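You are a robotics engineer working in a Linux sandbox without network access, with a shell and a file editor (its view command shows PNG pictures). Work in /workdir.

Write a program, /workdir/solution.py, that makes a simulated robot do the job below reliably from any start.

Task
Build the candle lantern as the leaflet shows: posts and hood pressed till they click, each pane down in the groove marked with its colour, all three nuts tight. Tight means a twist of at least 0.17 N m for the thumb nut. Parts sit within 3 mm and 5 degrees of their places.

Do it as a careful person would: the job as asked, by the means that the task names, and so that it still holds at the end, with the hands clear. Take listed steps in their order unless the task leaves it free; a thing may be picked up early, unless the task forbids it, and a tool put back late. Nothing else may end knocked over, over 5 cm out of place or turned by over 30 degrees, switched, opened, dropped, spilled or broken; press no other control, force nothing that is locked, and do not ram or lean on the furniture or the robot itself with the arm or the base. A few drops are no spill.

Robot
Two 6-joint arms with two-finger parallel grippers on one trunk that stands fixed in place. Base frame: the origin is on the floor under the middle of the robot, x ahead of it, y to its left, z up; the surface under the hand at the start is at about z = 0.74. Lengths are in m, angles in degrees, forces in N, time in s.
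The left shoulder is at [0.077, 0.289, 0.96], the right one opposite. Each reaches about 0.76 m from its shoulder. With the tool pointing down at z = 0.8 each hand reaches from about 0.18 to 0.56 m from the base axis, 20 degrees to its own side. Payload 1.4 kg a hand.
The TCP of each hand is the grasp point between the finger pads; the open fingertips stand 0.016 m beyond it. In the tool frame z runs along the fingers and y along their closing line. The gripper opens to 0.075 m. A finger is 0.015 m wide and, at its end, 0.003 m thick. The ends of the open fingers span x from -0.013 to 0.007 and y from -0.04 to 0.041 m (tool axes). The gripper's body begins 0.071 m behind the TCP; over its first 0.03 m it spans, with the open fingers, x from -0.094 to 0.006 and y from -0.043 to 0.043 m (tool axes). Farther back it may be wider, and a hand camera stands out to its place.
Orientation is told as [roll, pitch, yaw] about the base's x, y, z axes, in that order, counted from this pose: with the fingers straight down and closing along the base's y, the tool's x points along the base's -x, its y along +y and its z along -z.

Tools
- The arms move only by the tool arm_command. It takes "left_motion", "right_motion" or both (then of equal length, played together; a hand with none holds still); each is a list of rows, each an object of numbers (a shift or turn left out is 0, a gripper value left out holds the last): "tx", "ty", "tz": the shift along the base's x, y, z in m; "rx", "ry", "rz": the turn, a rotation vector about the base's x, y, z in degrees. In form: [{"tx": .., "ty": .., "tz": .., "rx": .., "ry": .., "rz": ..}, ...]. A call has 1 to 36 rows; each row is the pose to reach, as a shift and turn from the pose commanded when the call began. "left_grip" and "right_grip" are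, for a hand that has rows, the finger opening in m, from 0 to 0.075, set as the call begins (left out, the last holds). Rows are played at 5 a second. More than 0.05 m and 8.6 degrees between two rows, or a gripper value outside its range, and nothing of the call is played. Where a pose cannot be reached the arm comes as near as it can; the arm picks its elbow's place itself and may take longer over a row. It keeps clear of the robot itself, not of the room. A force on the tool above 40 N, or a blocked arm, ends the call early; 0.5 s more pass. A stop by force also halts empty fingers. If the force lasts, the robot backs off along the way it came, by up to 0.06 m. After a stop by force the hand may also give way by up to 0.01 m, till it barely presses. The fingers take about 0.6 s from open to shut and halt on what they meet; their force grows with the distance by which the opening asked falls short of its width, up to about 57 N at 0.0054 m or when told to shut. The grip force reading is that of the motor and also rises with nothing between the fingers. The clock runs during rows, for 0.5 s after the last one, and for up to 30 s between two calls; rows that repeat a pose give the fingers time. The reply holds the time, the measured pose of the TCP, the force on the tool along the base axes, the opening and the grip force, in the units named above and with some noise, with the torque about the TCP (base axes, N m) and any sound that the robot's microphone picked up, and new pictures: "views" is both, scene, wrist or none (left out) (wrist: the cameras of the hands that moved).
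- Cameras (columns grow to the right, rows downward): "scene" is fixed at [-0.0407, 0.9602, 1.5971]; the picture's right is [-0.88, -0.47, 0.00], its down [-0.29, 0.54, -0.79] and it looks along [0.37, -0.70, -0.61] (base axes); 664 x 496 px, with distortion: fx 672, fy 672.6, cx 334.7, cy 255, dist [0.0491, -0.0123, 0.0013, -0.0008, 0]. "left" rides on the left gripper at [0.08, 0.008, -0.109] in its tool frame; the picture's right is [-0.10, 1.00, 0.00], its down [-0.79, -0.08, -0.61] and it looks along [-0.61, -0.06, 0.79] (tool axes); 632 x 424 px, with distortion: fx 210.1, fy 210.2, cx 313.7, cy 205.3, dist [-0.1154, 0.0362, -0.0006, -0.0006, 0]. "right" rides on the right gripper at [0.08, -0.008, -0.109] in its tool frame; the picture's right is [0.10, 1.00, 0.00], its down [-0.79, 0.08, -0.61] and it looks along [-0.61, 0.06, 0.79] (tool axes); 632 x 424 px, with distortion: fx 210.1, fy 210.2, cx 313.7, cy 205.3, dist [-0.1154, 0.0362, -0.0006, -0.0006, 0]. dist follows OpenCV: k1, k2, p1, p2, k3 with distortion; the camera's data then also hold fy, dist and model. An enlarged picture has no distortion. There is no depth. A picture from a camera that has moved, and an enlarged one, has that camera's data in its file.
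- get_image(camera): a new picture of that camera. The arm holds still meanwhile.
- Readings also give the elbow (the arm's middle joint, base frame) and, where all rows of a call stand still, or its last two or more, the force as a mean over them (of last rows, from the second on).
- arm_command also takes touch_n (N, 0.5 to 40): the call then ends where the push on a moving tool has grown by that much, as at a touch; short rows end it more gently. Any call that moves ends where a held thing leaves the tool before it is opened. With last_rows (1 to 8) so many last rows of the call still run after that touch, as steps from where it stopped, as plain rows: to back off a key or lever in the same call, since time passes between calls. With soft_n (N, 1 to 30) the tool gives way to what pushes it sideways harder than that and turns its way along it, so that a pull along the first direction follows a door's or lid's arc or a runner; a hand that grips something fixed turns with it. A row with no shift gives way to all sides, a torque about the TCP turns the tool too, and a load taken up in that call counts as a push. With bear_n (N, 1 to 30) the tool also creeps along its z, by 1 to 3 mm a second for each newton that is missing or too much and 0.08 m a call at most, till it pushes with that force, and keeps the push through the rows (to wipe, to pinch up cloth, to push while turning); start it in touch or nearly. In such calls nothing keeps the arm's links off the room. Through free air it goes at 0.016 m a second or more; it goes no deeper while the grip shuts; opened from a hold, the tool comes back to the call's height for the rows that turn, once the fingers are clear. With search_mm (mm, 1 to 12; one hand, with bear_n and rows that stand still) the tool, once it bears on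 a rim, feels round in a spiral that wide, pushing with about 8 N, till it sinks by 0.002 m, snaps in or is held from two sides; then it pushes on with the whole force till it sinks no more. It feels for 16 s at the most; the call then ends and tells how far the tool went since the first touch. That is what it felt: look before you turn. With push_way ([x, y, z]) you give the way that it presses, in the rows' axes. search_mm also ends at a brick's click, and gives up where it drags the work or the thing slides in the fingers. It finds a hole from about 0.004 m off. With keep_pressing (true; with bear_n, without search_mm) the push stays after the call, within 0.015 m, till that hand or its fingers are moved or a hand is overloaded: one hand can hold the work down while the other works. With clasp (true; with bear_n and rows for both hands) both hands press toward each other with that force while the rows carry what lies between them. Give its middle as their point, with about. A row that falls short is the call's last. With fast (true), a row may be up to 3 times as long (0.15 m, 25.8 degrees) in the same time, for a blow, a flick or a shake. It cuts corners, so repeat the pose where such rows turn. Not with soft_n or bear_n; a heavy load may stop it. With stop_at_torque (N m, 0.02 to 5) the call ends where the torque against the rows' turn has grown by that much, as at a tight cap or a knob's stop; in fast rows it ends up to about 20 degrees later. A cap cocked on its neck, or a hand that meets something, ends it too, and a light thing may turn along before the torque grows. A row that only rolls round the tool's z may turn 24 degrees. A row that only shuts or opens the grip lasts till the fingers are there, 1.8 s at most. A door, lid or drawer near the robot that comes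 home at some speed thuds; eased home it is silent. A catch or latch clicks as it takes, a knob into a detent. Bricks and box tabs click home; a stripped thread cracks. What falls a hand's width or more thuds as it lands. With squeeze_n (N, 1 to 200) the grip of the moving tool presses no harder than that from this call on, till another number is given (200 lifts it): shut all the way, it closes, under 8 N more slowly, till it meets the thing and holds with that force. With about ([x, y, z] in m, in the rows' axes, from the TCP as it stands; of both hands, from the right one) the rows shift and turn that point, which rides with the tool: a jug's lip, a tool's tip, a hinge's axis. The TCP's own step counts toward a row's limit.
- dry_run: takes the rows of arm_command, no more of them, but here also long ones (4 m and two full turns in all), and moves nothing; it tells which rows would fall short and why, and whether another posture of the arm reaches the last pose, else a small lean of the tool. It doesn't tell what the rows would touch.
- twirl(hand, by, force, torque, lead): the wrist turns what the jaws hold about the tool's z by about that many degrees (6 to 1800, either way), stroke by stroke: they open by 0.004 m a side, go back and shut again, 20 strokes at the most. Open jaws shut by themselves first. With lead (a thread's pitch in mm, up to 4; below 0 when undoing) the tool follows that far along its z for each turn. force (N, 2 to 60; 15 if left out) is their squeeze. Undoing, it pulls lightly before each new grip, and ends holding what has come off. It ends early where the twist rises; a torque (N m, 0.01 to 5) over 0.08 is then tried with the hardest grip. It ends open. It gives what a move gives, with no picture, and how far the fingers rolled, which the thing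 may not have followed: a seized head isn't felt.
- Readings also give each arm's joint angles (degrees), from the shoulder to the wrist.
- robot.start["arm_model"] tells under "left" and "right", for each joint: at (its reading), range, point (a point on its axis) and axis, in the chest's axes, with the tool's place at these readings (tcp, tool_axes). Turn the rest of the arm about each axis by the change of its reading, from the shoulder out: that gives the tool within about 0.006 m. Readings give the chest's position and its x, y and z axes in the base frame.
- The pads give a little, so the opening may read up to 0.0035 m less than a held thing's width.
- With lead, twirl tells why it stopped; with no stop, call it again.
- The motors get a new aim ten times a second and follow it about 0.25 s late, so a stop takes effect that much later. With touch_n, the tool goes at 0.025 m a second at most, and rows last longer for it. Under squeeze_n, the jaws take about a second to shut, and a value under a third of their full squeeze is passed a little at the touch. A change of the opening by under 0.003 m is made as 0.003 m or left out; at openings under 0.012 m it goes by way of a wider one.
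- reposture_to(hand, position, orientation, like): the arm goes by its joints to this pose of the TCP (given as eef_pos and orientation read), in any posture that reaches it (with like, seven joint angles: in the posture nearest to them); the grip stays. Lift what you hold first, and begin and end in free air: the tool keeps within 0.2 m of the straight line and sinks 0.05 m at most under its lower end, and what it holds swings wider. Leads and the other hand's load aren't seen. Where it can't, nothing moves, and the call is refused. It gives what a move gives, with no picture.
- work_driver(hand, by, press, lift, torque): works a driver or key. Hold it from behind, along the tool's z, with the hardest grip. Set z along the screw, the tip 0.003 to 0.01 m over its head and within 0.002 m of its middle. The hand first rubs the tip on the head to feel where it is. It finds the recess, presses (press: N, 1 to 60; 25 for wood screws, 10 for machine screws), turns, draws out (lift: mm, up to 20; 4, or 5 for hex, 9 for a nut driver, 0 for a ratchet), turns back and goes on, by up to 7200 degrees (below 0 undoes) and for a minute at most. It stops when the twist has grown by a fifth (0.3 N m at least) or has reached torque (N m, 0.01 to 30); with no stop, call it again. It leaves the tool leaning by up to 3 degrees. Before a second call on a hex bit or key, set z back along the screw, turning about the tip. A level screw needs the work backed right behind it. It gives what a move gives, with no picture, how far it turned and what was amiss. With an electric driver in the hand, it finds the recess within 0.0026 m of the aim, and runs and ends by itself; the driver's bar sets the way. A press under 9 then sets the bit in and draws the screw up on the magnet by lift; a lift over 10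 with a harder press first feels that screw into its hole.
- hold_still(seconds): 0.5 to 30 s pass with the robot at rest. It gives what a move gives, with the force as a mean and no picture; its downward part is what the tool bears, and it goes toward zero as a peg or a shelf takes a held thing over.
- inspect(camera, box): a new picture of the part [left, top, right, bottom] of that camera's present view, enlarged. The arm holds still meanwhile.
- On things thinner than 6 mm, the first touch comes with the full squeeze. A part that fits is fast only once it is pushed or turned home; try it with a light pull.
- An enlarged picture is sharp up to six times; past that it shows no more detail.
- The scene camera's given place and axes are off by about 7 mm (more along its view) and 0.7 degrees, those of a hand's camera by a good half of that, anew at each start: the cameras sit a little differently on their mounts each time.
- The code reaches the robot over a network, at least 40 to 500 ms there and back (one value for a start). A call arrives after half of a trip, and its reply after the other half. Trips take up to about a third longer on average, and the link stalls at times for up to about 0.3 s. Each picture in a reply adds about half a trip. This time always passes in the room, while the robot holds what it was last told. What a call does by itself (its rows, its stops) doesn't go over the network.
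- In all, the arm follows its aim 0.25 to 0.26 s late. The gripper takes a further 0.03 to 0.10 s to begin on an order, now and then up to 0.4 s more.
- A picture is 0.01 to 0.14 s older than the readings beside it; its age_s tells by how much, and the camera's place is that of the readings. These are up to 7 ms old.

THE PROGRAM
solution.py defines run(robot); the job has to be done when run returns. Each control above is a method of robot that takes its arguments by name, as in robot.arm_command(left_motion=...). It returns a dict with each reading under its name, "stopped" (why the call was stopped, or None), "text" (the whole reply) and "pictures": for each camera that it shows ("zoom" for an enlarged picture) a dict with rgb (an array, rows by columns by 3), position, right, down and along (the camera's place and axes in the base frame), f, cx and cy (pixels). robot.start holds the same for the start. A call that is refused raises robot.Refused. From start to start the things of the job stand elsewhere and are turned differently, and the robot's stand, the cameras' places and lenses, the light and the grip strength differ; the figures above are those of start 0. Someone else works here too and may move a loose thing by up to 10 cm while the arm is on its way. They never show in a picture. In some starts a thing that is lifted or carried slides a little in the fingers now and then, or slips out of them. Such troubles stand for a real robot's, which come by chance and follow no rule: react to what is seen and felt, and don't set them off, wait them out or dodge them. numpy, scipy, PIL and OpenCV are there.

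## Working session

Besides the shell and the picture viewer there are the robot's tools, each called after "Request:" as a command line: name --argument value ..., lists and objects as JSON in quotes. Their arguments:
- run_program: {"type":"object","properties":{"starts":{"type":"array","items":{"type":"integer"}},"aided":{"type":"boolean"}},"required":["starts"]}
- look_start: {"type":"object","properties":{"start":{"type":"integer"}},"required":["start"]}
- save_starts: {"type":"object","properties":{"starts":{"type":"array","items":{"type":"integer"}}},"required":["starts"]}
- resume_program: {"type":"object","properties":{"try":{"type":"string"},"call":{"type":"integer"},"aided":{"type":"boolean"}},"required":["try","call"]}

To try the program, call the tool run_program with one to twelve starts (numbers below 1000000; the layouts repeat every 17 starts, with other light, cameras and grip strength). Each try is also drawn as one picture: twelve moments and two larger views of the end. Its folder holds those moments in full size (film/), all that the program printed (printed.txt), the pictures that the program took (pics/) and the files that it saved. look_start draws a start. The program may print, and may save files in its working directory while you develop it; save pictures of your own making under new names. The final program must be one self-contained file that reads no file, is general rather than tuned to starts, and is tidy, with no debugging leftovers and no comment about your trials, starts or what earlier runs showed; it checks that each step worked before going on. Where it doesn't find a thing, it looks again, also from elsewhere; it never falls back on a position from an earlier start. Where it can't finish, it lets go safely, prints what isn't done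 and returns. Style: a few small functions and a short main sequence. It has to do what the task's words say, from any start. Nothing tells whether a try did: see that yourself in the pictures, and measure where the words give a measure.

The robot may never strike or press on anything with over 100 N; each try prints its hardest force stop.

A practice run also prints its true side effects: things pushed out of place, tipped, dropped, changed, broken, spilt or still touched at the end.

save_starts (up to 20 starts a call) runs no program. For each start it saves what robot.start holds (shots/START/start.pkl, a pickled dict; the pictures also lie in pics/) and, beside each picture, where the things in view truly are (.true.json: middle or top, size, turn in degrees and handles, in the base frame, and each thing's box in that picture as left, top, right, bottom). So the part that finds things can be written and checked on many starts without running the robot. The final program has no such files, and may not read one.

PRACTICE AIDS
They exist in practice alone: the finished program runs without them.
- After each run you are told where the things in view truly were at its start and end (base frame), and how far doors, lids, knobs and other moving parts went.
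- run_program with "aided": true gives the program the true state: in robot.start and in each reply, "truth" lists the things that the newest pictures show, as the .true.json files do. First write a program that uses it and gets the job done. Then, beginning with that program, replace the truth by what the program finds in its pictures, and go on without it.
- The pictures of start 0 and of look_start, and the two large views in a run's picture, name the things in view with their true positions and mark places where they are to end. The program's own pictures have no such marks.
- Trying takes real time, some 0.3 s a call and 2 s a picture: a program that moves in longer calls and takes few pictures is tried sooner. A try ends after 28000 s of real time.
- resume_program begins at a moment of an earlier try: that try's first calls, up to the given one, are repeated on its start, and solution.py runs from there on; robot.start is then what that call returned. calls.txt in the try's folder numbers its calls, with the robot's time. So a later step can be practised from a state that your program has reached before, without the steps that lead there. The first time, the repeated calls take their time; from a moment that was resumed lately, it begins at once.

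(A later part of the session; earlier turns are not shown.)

Request:
run_program --starts '[0,1,2,4,6,7,8,9,10,11,12,13]'

```text
start 0: the program ran to its end; ended at 2202 s after 1153 calls; force stops 0; side effects: none; picture: runs/019_start0/film.png
truly, at the start (base frame, m): lantern base middle [0.542, 0.029, 0.815], turned 14.0 degrees; column sleeve middle [0.382, -0.219, 0.804], turned -91.0 degrees; column sleeve middle [0.381, -0.255, 0.804], turned -91.0 degrees; column sleeve middle [0.381, -0.291, 0.804], turned -91.0 degrees; candle cup middle [0.463, -0.339, 0.749], turned 4.0 degrees; lantern candle middle [0.405, 0.429, 0.775], turned 96.0 degrees; slotted frame middle [0.577, 0.294, 0.746], turned -96.0 degrees; orange pane middle [0.387, 0.363, 0.808], turned 2.0 degrees; teal pane middle [0.388, 0.327, 0.808], turned 2.0 degrees; orange pane middle [0.393, 0.219, 0.808], turned 2.0 degrees; teal pane middle [0.39, 0.291, 0.808], turned 2.0 degrees; orange pane middle [0.391, 0.255, 0.808], turned 2.0 degrees; teal pane middle [0.394, 0.183, 0.808], turned 2.0 degrees; copper roof middle [0.631, -0.218, 0.773], turned -174.0 degrees; corner post middle [0.383, -0.111, 0.804], turned -91.0 degrees; thumb nut middle [0.373, 0.009, 0.747], turned -65.0 degrees
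truly, at the end (base frame, m): lantern base middle [0.403, 0.05, 0.815], turned -89.0 degrees; column sleeve middle [0.404, -0.024, 0.804], turned -60.0 degrees; column sleeve middle [0.467, 0.089, 0.804], turned -45.0 degrees; column sleeve middle [0.339, 0.087, 0.804], turned -29.0 degrees; candle cup middle [0.403, 0.05, 0.76], turned 64.0 degrees; lantern candle middle [0.403, 0.05, 0.789], turned 112.0 degrees; slotted frame middle [0.403, 0.051, 0.858], turned 151.0 degrees; orange pane middle [0.339, 0.05, 0.811], turned -89.0 degrees; teal pane middle [0.37, 0.106, 0.811], turned 31.0 degrees; orange pane middle [0.436, -0.005, 0.811], turned 31.0 degrees; teal pane middle [0.372, -0.006, 0.811], turned -29.0 degrees; orange pane middle [0.435, 0.106, 0.811], turned -29.0 degrees; teal pane middle [0.467, 0.052, 0.811], turned -89.0 degrees; copper roof middle [0.404, 0.051, 0.897], turned -89.0 degrees; corner post middle [0.468, 0.014, 0.805], turned -105.0 degrees; thumb nut middle [0.465, -0.299, 0.747], turned -35.0 degrees
Mishap: the arm falls short
Mishap: the nut is not where it was
[ WARN:0@3011.710] global loadsave.cpp:1063 imwrite_ Unsupported depth image for selected encoder is fallbacked to CV_8U.
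Mishap: the nut does not go in
Mishap: no free way
Mishap: no free way
Mishap: no free way
GAVE UP nut

start 1: the program ran to its end; ended at 2315 s after 1184 calls; force stops 0; side effects: none; picture: runs/019_start1/film.png
truly, at the start (base frame, m): lantern base middle [0.515, 0.05, 0.815], turned -8.0 degrees; column sleeve middle [0.37, -0.226, 0.804], turned -99.0 degrees; column sleeve middle [0.365, -0.262, 0.804], turned -99.0 degrees; column sleeve middle [0.359, -0.297, 0.804], turned -99.0 degrees; candle cup middle [0.421, -0.409, 0.749], turned -116.0 degrees; lantern candle middle [0.551, 0.512, 0.775], turned 127.0 degrees; slotted frame middle [0.601, 0.276, 0.746], turned -95.0 degrees; orange pane middle [0.364, 0.381, 0.808], turned 13.0 degrees; teal pane middle [0.372, 0.346, 0.808], turned 13.0 degrees; orange pane middle [0.396, 0.24, 0.808], turned 13.0 degrees; teal pane middle [0.38, 0.311, 0.808], turned 13.0 degrees; orange pane middle [0.388, 0.276, 0.808], turned 13.0 degrees; teal pane middle [0.405, 0.205, 0.808], turned 13.0 degrees; copper roof middle [0.626, -0.234, 0.773], turned 100.0 degrees; corner post middle [0.386, -0.119, 0.804], turned -99.0 degrees; thumb nut middle [0.351, -0.045, 0.747], turned 97.0 degrees
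truly, at the end (base frame, m): lantern base middle [0.393, 0.042, 0.815], turned -86.0 degrees; column sleeve middle [0.398, -0.032, 0.804], turned -87.0 degrees; column sleeve middle [0.455, 0.084, 0.804], turned -56.0 degrees; column sleeve middle [0.326, 0.075, 0.804], turned -56.0 degrees; candle cup middle [0.393, 0.042, 0.76], turned -37.0 degrees; lantern candle middle [0.393, 0.041, 0.789], turned 56.0 degrees; slotted frame middle [0.393, 0.043, 0.858], turned -146.0 degrees; orange pane middle [0.329, 0.038, 0.811], turned -86.0 degrees; teal pane middle [0.358, 0.096, 0.811], turned 34.0 degrees; orange pane middle [0.429, -0.011, 0.811], turned 34.0 degrees; teal pane middle [0.365, -0.015, 0.811], turned -26.0 degrees; orange pane middle [0.421, 0.1, 0.811], turned -26.0 degrees; teal pane middle [0.457, 0.046, 0.811], turned -86.0 degrees; copper roof middle [0.394, 0.042, 0.897], turned 154.0 degrees; corner post middle [0.46, 0.009, 0.804], turned -87.0 degrees; thumb nut middle [0.436, -0.283, 0.747], turned 114.0 degrees
Mishap: stopped in row 5 (left hand): the held thing left the tool; the commanded pose is now the measured one
[ WARN:0@1289.886] global loadsave.cpp:1063 imwrite_ Unsupported depth image for selected encoder is fallbacked to CV_8U.
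Mishap: out of reach
Mishap: the nut is not where it was
Mishap: the nut does not go in
Mishap: no free way
Mishap: no free way
Mishap: no free way
GAVE UP nut
Mishap: the nut is not where it should be
Mishap: the nut does not go in
Mishap: no free way
Mishap: no free way
Mishap: no free way
GAVE UP nut

start 2: the program ran to its end; ended at 1127 s after 569 calls; force stops 0; side effects: lan base on the floor; lan post1 on the floor; lan sleeve1 on the floor; lan post2 on the floor; lan sleeve2 on the floor; lan post3 on the floor; picture: runs/019_start2/film.png
truly, at the start (base frame, m): lantern base middle [0.573, 0.074, 0.815], turned -1.0 degrees; column sleeve middle [0.468, -0.209, 0.804], turned -105.0 degrees; column sleeve middle [0.459, -0.244, 0.804], turned -105.0 degrees; column sleeve middle [0.449, -0.278, 0.804], turned -105.0 degrees; candle cup middle [0.723, -0.319, 0.749], turned -41.0 degrees; lantern candle middle [0.393, 0.285, 0.775], turned -86.0 degrees; slotted frame middle [0.692, 0.284, 0.746], turned -103.0 degrees; orange pane middle [0.477, 0.396, 0.808], turned 4.0 degrees; teal pane middle [0.479, 0.36, 0.808], turned 4.0 degrees; orange pane middle [0.486, 0.252, 0.808], turned 4.0 degrees; teal pane middle [0.481, 0.324, 0.808], turned 4.0 degrees; orange pane middle [0.483, 0.288, 0.808], turned 4.0 degrees; teal pane middle [0.488, 0.216, 0.808], turned 4.0 degrees; copper roof middle [0.652, -0.146, 0.773], turned 6.0 degrees; corner post middle [0.497, -0.105, 0.804], turned -105.0 degrees; thumb nut middle [0.425, 0.087, 0.747], turned -172.0 degrees
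truly, at the end (base frame, m): lantern base middle [0.381, -0.208, 0.075], turned 103.0 degrees; column sleeve middle [0.431, 0.559, 0.007], turned -91.0 degrees; column sleeve middle [0.41, 0.064, 0.007], turned -22.0 degrees; column sleeve middle [0.391, 0.211, 0.007], turned -14.0 degrees; candle cup middle [0.55, 0.186, 0.009], turned 105.0 degrees; lantern candle middle [0.288, 0.267, 0.02], turned -90.0 degrees; slotted frame middle [0.203, 0.549, 0.991], turned -26.0 degrees; orange pane middle [0.477, 0.396, 0.808], turned 4.0 degrees; teal pane middle [0.479, 0.36, 0.808], turned 4.0 degrees; orange pane middle [0.485, 0.256, 0.808], turned 4.0 degrees; teal pane middle [0.481, 0.324, 0.808], turned 4.0 degrees; orange pane middle [0.483, 0.288, 0.808], turned 4.0 degrees; teal pane middle [0.488, 0.216, 0.808], turned 4.0 degrees; copper roof middle [0.652, -0.146, 0.773], turned 6.0 degrees; corner post middle [0.311, -0.186, 0.065], turned 72.0 degrees; thumb nut middle [0.387, 0.464, 0.747], turned -111.0 degrees
Mishap: the lantern is not where it was
[ WARN:0@1248.128] global loadsave.cpp:1063 imwrite_ Unsupported depth image for selected encoder is fallbacked to CV_8U.
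Mishap: the base is lost
Mishap: the base is lost
Mishap: the base is lost
Mishap: the base is lost
GAVE UP frame
persist(install, cell, thing, seat)
         ~~~~~~~^^^^^^^^^^^^^^^^^^^^^^^^^^^^
  File "solution.py", line 1848, in persist
    raise Trouble('too many mishaps')
<run_path>.Trouble: too many mishaps

start 4: the program ran to its end; ended at 2080 s after 1122 calls; force stops 0; side effects: none; picture: runs/019_start4/film.png
truly, at the start (base frame, m): lantern base middle [0.537, 0.027, 0.815], turned 2.0 degrees; column sleeve middle [0.473, -0.206, 0.804], turned -92.0 degrees; column sleeve middle [0.471, -0.242, 0.804], turned -92.0 degrees; column sleeve middle [0.47, -0.278, 0.804], turned -92.0 degrees; candle cup middle [0.672, -0.369, 0.749], turned 82.0 degrees; lantern candle middle [0.775, 0.399, 0.775], turned 145.0 degrees; slotted frame middle [0.613, 0.287, 0.746], turned -59.0 degrees; orange pane middle [0.44, 0.37, 0.808], turned -7.0 degrees; teal pane middle [0.436, 0.334, 0.808], turned -7.0 degrees; orange pane middle [0.423, 0.227, 0.808], turned -7.0 degrees; teal pane middle [0.431, 0.298, 0.808], turned -7.0 degrees; orange pane middle [0.427, 0.263, 0.808], turned -7.0 degrees; teal pane middle [0.419, 0.191, 0.808], turned -7.0 degrees; copper roof middle [0.656, -0.195, 0.773], turned -59.0 degrees; corner post middle [0.476, -0.098, 0.804], turned -92.0 degrees; thumb nut middle [0.395, -0.038, 0.747], turned -92.0 degrees
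truly, at the end (base frame, m): lantern base middle [0.43, 0.045, 0.815], turned -85.0 degrees; column sleeve middle [0.437, -0.028, 0.804], turned -54.0 degrees; column sleeve middle [0.491, 0.088, 0.804], turned -55.0 degrees; column sleeve middle [0.363, 0.077, 0.804], turned -40.0 degrees; candle cup middle [0.43, 0.044, 0.76], turned 163.0 degrees; lantern candle middle [0.43, 0.043, 0.789], turned 90.0 degrees; slotted frame middle [0.43, 0.045, 0.858], turned -145.0 degrees; orange pane middle [0.366, 0.04, 0.811], turned -85.0 degrees; teal pane middle [0.393, 0.098, 0.811], turned 35.0 degrees; orange pane middle [0.467, -0.007, 0.811], turned -145.0 degrees; teal pane middle [0.403, -0.013, 0.811], turned -25.0 degrees; orange pane middle [0.457, 0.102, 0.811], turned -25.0 degrees; teal pane middle [0.494, 0.051, 0.811], turned -85.0 degrees; copper roof middle [0.431, 0.044, 0.897], turned -85.0 degrees; corner post middle [0.497, 0.014, 0.804], turned -55.0 degrees; thumb nut middle [0.359, 0.068, 0.891], turned -82.0 degrees
Mishap: out of reach
[ WARN:0@3148.964] global loadsave.cpp:1063 imwrite_ Unsupported depth image for selected encoder is fallbacked to CV_8U.
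Mishap: out of reach
Mishap: out of reach
Mishap: out of reach
Mishap: out of reach
GAVE UP nut
Mishap: the nut is not where it should be
Mishap: the nut is not where it was
Mishap: the nut is not where it was
Mishap: the nut is not where it was
Mishap: the nut is not where it was
GAVE UP nut

start 6: the program ran to its end; ended at 2111 s after 1104 calls; force stops 0; side effects: none; picture: runs/019_start6/film.png
truly, at the start (base frame, m): lantern base middle [0.57, 0.093, 0.815], turned 6.0 degrees; column sleeve middle [0.495, -0.197, 0.804], turned -88.0 degrees; column sleeve middle [0.496, -0.233, 0.804], turned -88.0 degrees; column sleeve middle [0.497, -0.269, 0.804], turned -88.0 degrees; candle cup middle [0.52, -0.375, 0.749], turned 36.0 degrees; lantern candle middle [0.522, 0.485, 0.775], turned -99.0 degrees; slotted frame middle [0.683, 0.302, 0.746], turned -172.0 degrees; orange pane middle [0.52, 0.393, 0.808], turned -30.0 degrees; teal pane middle [0.502, 0.362, 0.808], turned -30.0 degrees; orange pane middle [0.447, 0.268, 0.808], turned -30.0 degrees; teal pane middle [0.484, 0.331, 0.808], turned -30.0 degrees; orange pane middle [0.465, 0.3, 0.808], turned -30.0 degrees; teal pane middle [0.429, 0.237, 0.808], turned -30.0 degrees; copper roof middle [0.689, -0.132, 0.773], turned -86.0 degrees; corner post middle [0.491, -0.089, 0.804], turned -88.0 degrees; thumb nut middle [0.719, 0.15, 0.747], turned -72.0 degrees
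truly, at the end (base frame, m): lantern base middle [0.434, 0.046, 0.815], turned -86.0 degrees; column sleeve middle [0.44, -0.029, 0.804], turned -56.0 degrees; column sleeve middle [0.496, 0.087, 0.804], turned -56.0 degrees; column sleeve middle [0.368, 0.077, 0.804], turned -41.0 degrees; candle cup middle [0.434, 0.045, 0.76], turned 101.0 degrees; lantern candle middle [0.434, 0.044, 0.789], turned 175.0 degrees; slotted frame middle [0.435, 0.045, 0.858], turned 154.0 degrees; orange pane middle [0.371, 0.041, 0.811], turned -86.0 degrees; teal pane middle [0.399, 0.099, 0.811], turned 34.0 degrees; orange pane middle [0.471, -0.008, 0.811], turned 34.0 degrees; teal pane middle [0.407, -0.012, 0.811], turned -26.0 degrees; orange pane middle [0.463, 0.103, 0.811], turned -26.0 degrees; teal pane middle [0.499, 0.051, 0.811], turned -86.0 degrees; copper roof middle [0.435, 0.045, 0.897], turned -85.0 degrees; corner post middle [0.501, 0.013, 0.804], turned -116.0 degrees; thumb nut middle [0.496, 0.087, 0.886], turned -146.0 degrees
Mishap: the nut is not where it was
[ WARN:0@2056.048] global loadsave.cpp:1063 imwrite_ Unsupported depth image for selected encoder is fallbacked to CV_8U.

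start 7: the program ran to its end; ended at 1192 s after 527 calls; force stops 0; side effects: none; picture: runs/019_start7/film.png
truly, at the start (base frame, m): lantern base middle [0.563, -0.008, 0.815], turned 1.0 degrees; column sleeve middle [0.482, -0.282, 0.804], turned -94.0 degrees; column sleeve middle [0.48, -0.318, 0.804], turned -94.0 degrees; column sleeve middle [0.477, -0.354, 0.804], turned -94.0 degrees; candle cup middle [0.427, -0.091, 0.749], turned -84.0 degrees; lantern candle middle [0.512, 0.456, 0.775], turned -56.0 degrees; slotted frame middle [0.664, 0.248, 0.746], turned 35.0 degrees; orange pane middle [0.484, 0.356, 0.808], turned -8.0 degrees; teal pane middle [0.478, 0.32, 0.808], turned -8.0 degrees; orange pane middle [0.462, 0.214, 0.808], turned -8.0 degrees; teal pane middle [0.473, 0.285, 0.808], turned -8.0 degrees; orange pane middle [0.468, 0.249, 0.808], turned -8.0 degrees; teal pane middle [0.457, 0.178, 0.808], turned -8.0 degrees; copper roof middle [0.638, -0.248, 0.773], turned -103.0 degrees; corner post middle [0.489, -0.174, 0.804], turned -94.0 degrees; thumb nut middle [0.714, 0.096, 0.747], turned -100.0 degrees
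truly, at the end (base frame, m): lantern base middle [0.563, -0.008, 0.815], turned 1.0 degrees; column sleeve middle [0.482, -0.282, 0.804], turned -94.0 degrees; column sleeve middle [0.48, -0.318, 0.804], turned -94.0 degrees; column sleeve middle [0.477, -0.354, 0.804], turned -94.0 degrees; candle cup middle [0.427, -0.091, 0.749], turned -84.0 degrees; lantern candle middle [0.512, 0.456, 0.775], turned -56.0 degrees; slotted frame middle [0.664, 0.248, 0.746], turned 35.0 degrees; orange pane middle [0.484, 0.356, 0.808], turned -8.0 degrees; teal pane middle [0.478, 0.32, 0.808], turned -8.0 degrees; orange pane middle [0.462, 0.214, 0.808], turned -8.0 degrees; teal pane middle [0.473, 0.285, 0.808], turned -8.0 degrees; orange pane middle [0.468, 0.249, 0.808], turned -8.0 degrees; teal pane middle [0.457, 0.178, 0.808], turned -8.0 degrees; copper roof middle [0.638, -0.248, 0.773], turned -103.0 degrees; corner post middle [0.489, -0.174, 0.804], turned -94.0 degrees; thumb nut middle [0.714, 0.096, 0.747], turned -100.0 degrees
Mishap: not found: candle
Mishap: not found: candle
Mishap: not found: candle
Mishap: not found: candle
Mishap: not found: candle
;persist(survey,cell);cell.ready=False
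                     ~~~~~~~^^^^^^^^^^^^^
  File "solution.py", line 1848, in persist
    raise Trouble('too many mishaps')
<run_path>.Trouble: too many mishaps

start 8: the program ran to its end; ended at 2373 s after 1278 calls; force stops 0; side effects: lan pane1 broken; picture: runs/019_start8/film.png
truly, at the start (base frame, m): lantern base middle [0.648, 0.059, 0.815], turned 155.0 degrees; column sleeve middle [0.475, -0.183, 0.804], turned -90.0 degrees; column sleeve middle [0.475, -0.219, 0.804], turned -90.0 degrees; column sleeve middle [0.475, -0.255, 0.804], turned -90.0 degrees; candle cup middle [0.402, -0.392, 0.749], turned -94.0 degrees; lantern candle middle [0.673, 0.545, 0.775], turned 3.0 degrees; slotted frame middle [0.654, 0.309, 0.746], turned 72.0 degrees; orange pane middle [0.481, 0.419, 0.808], turned 0.0 degrees; teal pane middle [0.481, 0.383, 0.808], turned 0.0 degrees; orange pane middle [0.48, 0.275, 0.808], turned 0.0 degrees; teal pane middle [0.48, 0.347, 0.808], turned 0.0 degrees; orange pane middle [0.48, 0.311, 0.808], turned 0.0 degrees; teal pane middle [0.48, 0.239, 0.808], turned 0.0 degrees; copper roof middle [0.625, -0.217, 0.773], turned -11.0 degrees; corner post middle [0.475, -0.075, 0.804], turned -90.0 degrees; thumb nut middle [0.424, 0.089, 0.747], turned 177.0 degrees
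truly, at the end (base frame, m): lantern base middle [0.415, 0.058, 0.815], turned 158.0 degrees; column sleeve middle [0.425, -0.015, 0.804], turned -57.0 degrees; column sleeve middle [0.475, 0.103, 0.804], turned -53.0 degrees; column sleeve middle [0.347, 0.086, 0.804], turned -37.0 degrees; candle cup middle [0.415, 0.058, 0.76], turned -13.0 degrees; lantern candle middle [0.414, 0.058, 0.789], turned -110.0 degrees; slotted frame middle [0.416, 0.058, 0.858], turned -22.0 degrees; orange pane middle [-3.444, 8.258, -60.062], turned -149.0 degrees; teal pane middle [0.376, 0.109, 0.811], turned 38.0 degrees; orange pane middle [0.455, 0.008, 0.811], turned 37.0 degrees; teal pane middle [0.391, -0.001, 0.811], turned -22.0 degrees; orange pane middle [0.44, 0.117, 0.811], turned -22.0 degrees; teal pane middle [0.479, 0.067, 0.811], turned -82.0 degrees; copper roof middle [0.416, 0.058, 0.897], turned 38.0 degrees; corner post middle [0.484, 0.03, 0.804], turned -98.0 degrees; thumb nut middle [0.347, 0.086, 0.886], turned 113.0 degrees
Mishap: stopped in row 9 (right hand): the arm was blocked; the commanded pose is now the measured one
[ WARN:0@448.947] global loadsave.cpp:1063 imwrite_ Unsupported depth image for selected encoder is fallbacked to CV_8U.
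Mishap: stopped in row 13 (right hand): the arm was blocked; the commanded pose is now the measured one
Mishap: stopped in row 5 (right hand): the arm was blocked; the commanded pose is now the measured one
Mishap: stopped in row 5 (right hand): the arm was blocked; the commanded pose is now the measured one
Mishap: stopped in row 6 (right hand): the held thing left the tool; the commanded pose is now the measured one
Mishap: the fingers missed the candle
Mishap: the arm falls short
Mishap: the arm falls short
Mishap: out of reach
Mishap: no hand can bring the pane there
Mishap: no free way
Mishap: the pane has slipped
Mishap: the pane has slipped
GAVE UP pane
Mishap: stopped in row 20 (left hand): the held thing left the tool; the commanded pose is now the measured one
Mishap: stopped in row 19 (left hand): the held thing left the tool; the commanded pose is now the measured one
Mishap: stopped in row 22 (left hand): the held thing left the tool; the commanded pose is now the measured one
Mishap: stopped in row 17 (left hand): the held thing left the tool; the commanded pose is now the measured one
Mishap: stopped in row 21 (left hand): the held thing left the tool; the commanded pose is now the measured one
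GAVE UP nut
Mishap: the fingers missed the nut

start 9: the program ran to its end; ended at 454 s after 233 calls; force stops 0; side effects: lan candle is still touched; picture: runs/019_start9/film.png
truly, at the start (base frame, m): lantern base middle [0.52, 0.077, 0.815], turned -2.0 degrees; column sleeve middle [0.484, -0.202, 0.804], turned -92.0 degrees; column sleeve middle [0.483, -0.238, 0.804], turned -92.0 degrees; column sleeve middle [0.481, -0.274, 0.804], turned -92.0 degrees; candle cup middle [0.664, -0.384, 0.749], turned -43.0 degrees; lantern candle middle [0.63, 0.435, 0.775], turned -89.0 degrees; slotted frame middle [0.643, 0.292, 0.746], turned -179.0 degrees; orange pane middle [0.446, 0.426, 0.808], turned 8.0 degrees; teal pane middle [0.451, 0.391, 0.808], turned 8.0 degrees; orange pane middle [0.465, 0.284, 0.808], turned 8.0 degrees; teal pane middle [0.456, 0.355, 0.808], turned 8.0 degrees; orange pane middle [0.46, 0.319, 0.808], turned 8.0 degrees; teal pane middle [0.47, 0.248, 0.808], turned 8.0 degrees; copper roof middle [0.669, -0.17, 0.773], turned -168.0 degrees; corner post middle [0.489, -0.094, 0.804], turned -92.0 degrees; thumb nut middle [0.375, -0.051, 0.747], turned 41.0 degrees
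truly, at the end (base frame, m): lantern base middle [0.43, 0.044, 0.815], turned -85.0 degrees; column sleeve middle [0.484, -0.202, 0.804], turned -92.0 degrees; column sleeve middle [0.483, -0.238, 0.804], turned -92.0 degrees; column sleeve middle [0.481, -0.274, 0.804], turned -92.0 degrees; candle cup middle [0.431, 0.045, 0.76], turned 22.0 degrees; lantern candle middle [0.247, 0.474, 0.984], turned -46.0 degrees; slotted frame middle [0.643, 0.292, 0.746], turned -179.0 degrees; orange pane middle [0.446, 0.426, 0.808], turned 8.0 degrees; teal pane middle [0.451, 0.391, 0.808], turned 8.0 degrees; orange pane middle [0.465, 0.284, 0.808], turned 8.0 degrees; teal pane middle [0.456, 0.355, 0.808], turned 8.0 degrees; orange pane middle [0.46, 0.319, 0.808], turned 8.0 degrees; teal pane middle [0.47, 0.248, 0.808], turned 8.0 degrees; copper roof middle [0.669, -0.17, 0.773], turned -168.0 degrees; corner post middle [0.489, -0.094, 0.804], turned -92.0 degrees; thumb nut middle [0.416, -0.383, 0.747], turned -4.0 degrees
Mishap: out of reach
[ WARN:0@634.469] global loadsave.cpp:1063 imwrite_ Unsupported depth image for selected encoder is fallbacked to CV_8U.
Mishap: no free way
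Mishap: no free way
Mishap: no free way
Mishap: no free way
GAVE UP candle
persist(install, cell, thing, seat)
         ~~~~~~~^^^^^^^^^^^^^^^^^^^^^^^^^^^^
  File "solution.py", line 1848, in persist
    raise Trouble('too many mishaps')
<run_path>.Trouble: too many mishaps

start 10: the program ran to its end; ended at 110 s after 46 calls; force stops 0; side effects: none; picture: runs/019_start10/film.png
truly, at the start (base frame, m): lantern base middle [0.667, 0.104, 0.815], turned -167.0 degrees; column sleeve middle [0.473, -0.142, 0.804], turned -94.0 degrees; column sleeve middle [0.471, -0.178, 0.804], turned -94.0 degrees; column sleeve middle [0.468, -0.214, 0.804], turned -94.0 degrees; candle cup middle [0.738, -0.304, 0.749], turned -111.0 degrees; lantern candle middle [0.562, 0.512, 0.775], turned 22.0 degrees; slotted frame middle [0.62, 0.336, 0.746], turned 18.0 degrees; orange pane middle [0.406, 0.405, 0.808], turned 4.0 degrees; teal pane middle [0.408, 0.369, 0.808], turned 4.0 degrees; orange pane middle [0.415, 0.261, 0.808], turned 4.0 degrees; teal pane middle [0.41, 0.333, 0.808], turned 4.0 degrees; orange pane middle [0.413, 0.297, 0.808], turned 4.0 degrees; teal pane middle [0.417, 0.225, 0.808], turned 4.0 degrees; copper roof middle [0.657, -0.133, 0.773], turned -64.0 degrees; corner post middle [0.481, -0.034, 0.804], turned -94.0 degrees; thumb nut middle [0.457, 0.084, 0.747], turned -179.0 degrees
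truly, at the end (base frame, m): lantern base middle [0.667, 0.104, 0.815], turned -167.0 degrees; column sleeve middle [0.473, -0.142, 0.804], turned -94.0 degrees; column sleeve middle [0.471, -0.178, 0.804], turned -94.0 degrees; column sleeve middle [0.468, -0.214, 0.804], turned -94.0 degrees; candle cup middle [0.738, -0.304, 0.749], turned -111.0 degrees; lantern candle middle [0.562, 0.512, 0.775], turned 22.0 degrees; slotted frame middle [0.62, 0.336, 0.746], turned 18.0 degrees; orange pane middle [0.406, 0.405, 0.808], turned 4.0 degrees; teal pane middle [0.408, 0.369, 0.808], turned 4.0 degrees; orange pane middle [0.415, 0.261, 0.808], turned 4.0 degrees; orange pane middle [0.413, 0.297, 0.808], turned 4.0 degrees; teal pane middle [0.417, 0.225, 0.808], turned 4.0 degrees; copper roof middle [0.657, -0.133, 0.773], turned -64.0 degrees; corner post middle [0.481, -0.034, 0.804], turned -94.0 degrees; thumb nut middle [0.457, 0.084, 0.747], turned -179.0 degrees; corner post middle [0.478, -0.07, 0.804], turned -94.0 degrees
~^^^^^^^^^^^^^^^^^^^
  File "solution.py", line 1252, in calibrate_arm
    choice = max((c for c in choices if count > 2 or c[0].kind is BASE), key=worth)
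ValueError: max() iterable argument is empty

start 11: the program ran to its end; ended at 2289 s after 1210 calls; force stops 0; side effects: none; picture: runs/019_start11/film.png
truly, at the start (base frame, m): lantern base middle [0.527, 0.029, 0.815], turned -156.0 degrees; column sleeve middle [0.425, -0.253, 0.804], turned -88.0 degrees; column sleeve middle [0.426, -0.289, 0.804], turned -88.0 degrees; column sleeve middle [0.427, -0.325, 0.804], turned -88.0 degrees; candle cup middle [0.616, -0.45, 0.749], turned 113.0 degrees; lantern candle middle [0.63, 0.447, 0.775], turned -87.0 degrees; slotted frame middle [0.632, 0.276, 0.746], turned 71.0 degrees; orange pane middle [0.404, 0.364, 0.808], turned 2.0 degrees; teal pane middle [0.405, 0.328, 0.808], turned 2.0 degrees; orange pane middle [0.408, 0.22, 0.808], turned 2.0 degrees; teal pane middle [0.406, 0.292, 0.808], turned 2.0 degrees; orange pane middle [0.407, 0.256, 0.808], turned 2.0 degrees; teal pane middle [0.409, 0.184, 0.808], turned 2.0 degrees; copper roof middle [0.557, -0.197, 0.773], turned -95.0 degrees; corner post middle [0.423, -0.145, 0.804], turned -88.0 degrees; thumb nut middle [0.346, 0.082, 0.747], turned -55.0 degrees
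truly, at the end (base frame, m): lantern base middle [0.382, 0.046, 0.815], turned 155.0 degrees; column sleeve middle [0.388, -0.027, 0.804], turned -55.0 degrees; column sleeve middle [0.443, 0.089, 0.804], turned -55.0 degrees; column sleeve middle [0.316, 0.077, 0.804], turned -25.0 degrees; candle cup middle [0.383, 0.045, 0.76], turned -167.0 degrees; lantern candle middle [0.382, 0.044, 0.789], turned -126.0 degrees; slotted frame middle [0.382, 0.045, 0.858], turned 95.0 degrees; orange pane middle [0.318, 0.04, 0.811], turned -85.0 degrees; teal pane middle [0.345, 0.098, 0.811], turned 35.0 degrees; orange pane middle [0.419, -0.007, 0.811], turned 35.0 degrees; teal pane middle [0.355, -0.013, 0.811], turned -25.0 degrees; orange pane middle [0.41, 0.104, 0.811], turned -25.0 degrees; teal pane middle [0.446, 0.051, 0.811], turned -85.0 degrees; copper roof middle [0.382, 0.045, 0.897], turned -85.0 degrees; corner post middle [0.449, 0.014, 0.805], turned -55.0 degrees; thumb nut middle [0.315, 0.077, 0.886], turned -111.0 degrees
[ WARN:0@4785.821] global loadsave.cpp:1063 imwrite_ Unsupported depth image for selected encoder is fallbacked to CV_8U.

start 12: the program ran to its end; ended at 2249 s after 1312 calls; force stops 0; side effects: none; picture: runs/019_start12/film.png
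truly, at the start (base frame, m): lantern base middle [0.517, 0.029, 0.815], turned -8.0 degrees; column sleeve middle [0.384, -0.226, 0.804], turned -97.0 degrees; column sleeve middle [0.38, -0.262, 0.804], turned -97.0 degrees; column sleeve middle [0.376, -0.298, 0.804], turned -97.0 degrees; candle cup middle [0.519, -0.461, 0.749], turned -34.0 degrees; lantern candle middle [0.593, 0.454, 0.775], turned -120.0 degrees; slotted frame middle [0.621, 0.322, 0.746], turned -4.0 degrees; orange pane middle [0.421, 0.391, 0.808], turned -17.0 degrees; teal pane middle [0.41, 0.357, 0.808], turned -17.0 degrees; orange pane middle [0.379, 0.254, 0.808], turned -17.0 degrees; teal pane middle [0.4, 0.323, 0.808], turned -17.0 degrees; orange pane middle [0.389, 0.288, 0.808], turned -17.0 degrees; teal pane middle [0.368, 0.219, 0.808], turned -17.0 degrees; copper roof middle [0.547, -0.2, 0.773], turned -72.0 degrees; corner post middle [0.397, -0.119, 0.804], turned -97.0 degrees; thumb nut middle [0.597, 0.195, 0.747], turned -7.0 degrees
truly, at the end (base frame, m): lantern base middle [0.401, 0.034, 0.815], turned -88.0 degrees; column sleeve middle [0.404, -0.04, 0.804], turned -58.0 degrees; column sleeve middle [0.464, 0.072, 0.804], turned -58.0 degrees; column sleeve middle [0.335, 0.069, 0.804], turned -43.0 degrees; candle cup middle [0.377, -0.469, 0.749], turned -52.0 degrees; lantern candle middle [0.4, 0.034, 0.786], turned 168.0 degrees; slotted frame middle [0.401, 0.034, 0.858], turned -88.0 degrees; orange pane middle [0.337, 0.031, 0.811], turned -88.0 degrees; teal pane middle [0.367, 0.089, 0.811], turned 32.0 degrees; orange pane middle [0.435, -0.021, 0.811], turned 32.0 degrees; teal pane middle [0.37, -0.023, 0.811], turned -28.0 degrees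; orange pane middle [0.431, 0.09, 0.811], turned -28.0 degrees; teal pane middle [0.465, 0.036, 0.811], turned -88.0 degrees; copper roof middle [0.401, 0.033, 0.897], turned -88.0 degrees; corner post middle [0.466, -0.001, 0.804], turned -103.0 degrees; thumb nut middle [0.464, 0.073, 0.886], turned -73.0 degrees
Mishap: stopped in row 8 (left hand): the held thing left the tool; the commanded pose is now the measured one
[ WARN:0@447.464] global loadsave.cpp:1063 imwrite_ Unsupported depth image for selected encoder is fallbacked to CV_8U.
Mishap: the cup does not go in
Mishap: no free way
Mishap: no free way
Mishap: no free way
Mishap: no free way
GAVE UP cup
Mishap: the nut is not where it was

start 13: the program ran to its end; ended at 1974 s after 796 calls; force stops 0; side effects: none; picture: runs/019_start13/film.png
truly, at the start (base frame, m): lantern base middle [0.606, 0.068, 0.815], turned 1.0 degrees; column sleeve middle [0.479, -0.167, 0.804], turned -91.0 degrees; column sleeve middle [0.478, -0.203, 0.804], turned -91.0 degrees; column sleeve middle [0.478, -0.239, 0.804], turned -91.0 degrees; candle cup middle [0.619, -0.302, 0.749], turned -19.0 degrees; lantern candle middle [0.643, 0.51, 0.775], turned -7.0 degrees; slotted frame middle [0.664, 0.297, 0.746], turned -64.0 degrees; orange pane middle [0.422, 0.38, 0.808], turned 7.0 degrees; teal pane middle [0.426, 0.345, 0.808], turned 7.0 degrees; orange pane middle [0.439, 0.237, 0.808], turned 7.0 degrees; teal pane middle [0.431, 0.309, 0.808], turned 7.0 degrees; orange pane middle [0.435, 0.273, 0.808], turned 7.0 degrees; teal pane middle [0.443, 0.202, 0.808], turned 7.0 degrees; copper roof middle [0.674, -0.146, 0.773], turned 92.0 degrees; corner post middle [0.482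, -0.059, 0.804], turned -91.0 degrees; thumb nut middle [0.392, -0.08, 0.747], turned -1.0 degrees
truly, at the end (base frame, m): lantern base middle [0.259, -0.474, 0.815], turned 136.0 degrees; column sleeve middle [0.206, -0.422, 0.804], turned -43.0 degrees; column sleeve middle [0.241, -0.546, 0.804], turned 61.0 degrees; column sleeve middle [0.33, -0.454, 0.804], turned -175.0 degrees; candle cup middle [0.26, -0.474, 0.76], turned -97.0 degrees; lantern candle middle [0.256, -0.46, 0.787], turned 164.0 degrees; slotted frame middle [0.588, 0.459, 0.746], turned -88.0 degrees; orange pane middle [0.422, 0.379, 0.808], turned 7.0 degrees; teal pane middle [0.426, 0.345, 0.808], turned 7.0 degrees; orange pane middle [0.408, 0.45, 0.757], turned 24.0 degrees; teal pane middle [0.431, 0.309, 0.808], turned 7.0 degrees; orange pane middle [0.435, 0.273, 0.808], turned 7.0 degrees; teal pane middle [0.443, 0.202, 0.808], turned 7.0 degrees; copper roof middle [0.674, -0.146, 0.773], turned 92.0 degrees; corner post middle [0.188, -0.494, 0.805], turned 135.0 degrees; thumb nut middle [0.392, -0.08, 0.747], turned -1.0 degrees
Mishap: the candle is not where it was
[ WARN:0@617.784] global loadsave.cpp:1063 imwrite_ Unsupported depth image for selected encoder is fallbacked to CV_8U.
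Mishap: stopped in row 7 (right hand): the arm was blocked; the commanded pose is now the measured one
Mishap: the base is lost
Mishap: the base is lost
Mishap: the post has slipped
Mishap: the post has slipped
GAVE UP post
Mishap: the lantern is not where it was
Mishap: the base is lost
Mishap: the base is lost
Mishap: the base is lost
Mishap: the base is lost
GAVE UP frame
Mishap: the lantern is not where it was
Mishap: the base is lost
Mishap: the base is lost
Mishap: the base is lost
Mishap: the base is lost
GAVE UP pane
persist(install, cell, thing, seat)
         ~~~~~~~^^^^^^^^^^^^^^^^^^^^^^^^^^^^
  File "solution.py", line 1848, in persist
    raise Trouble('too many mishaps')
<run_path>.Trouble: too many mishaps
```

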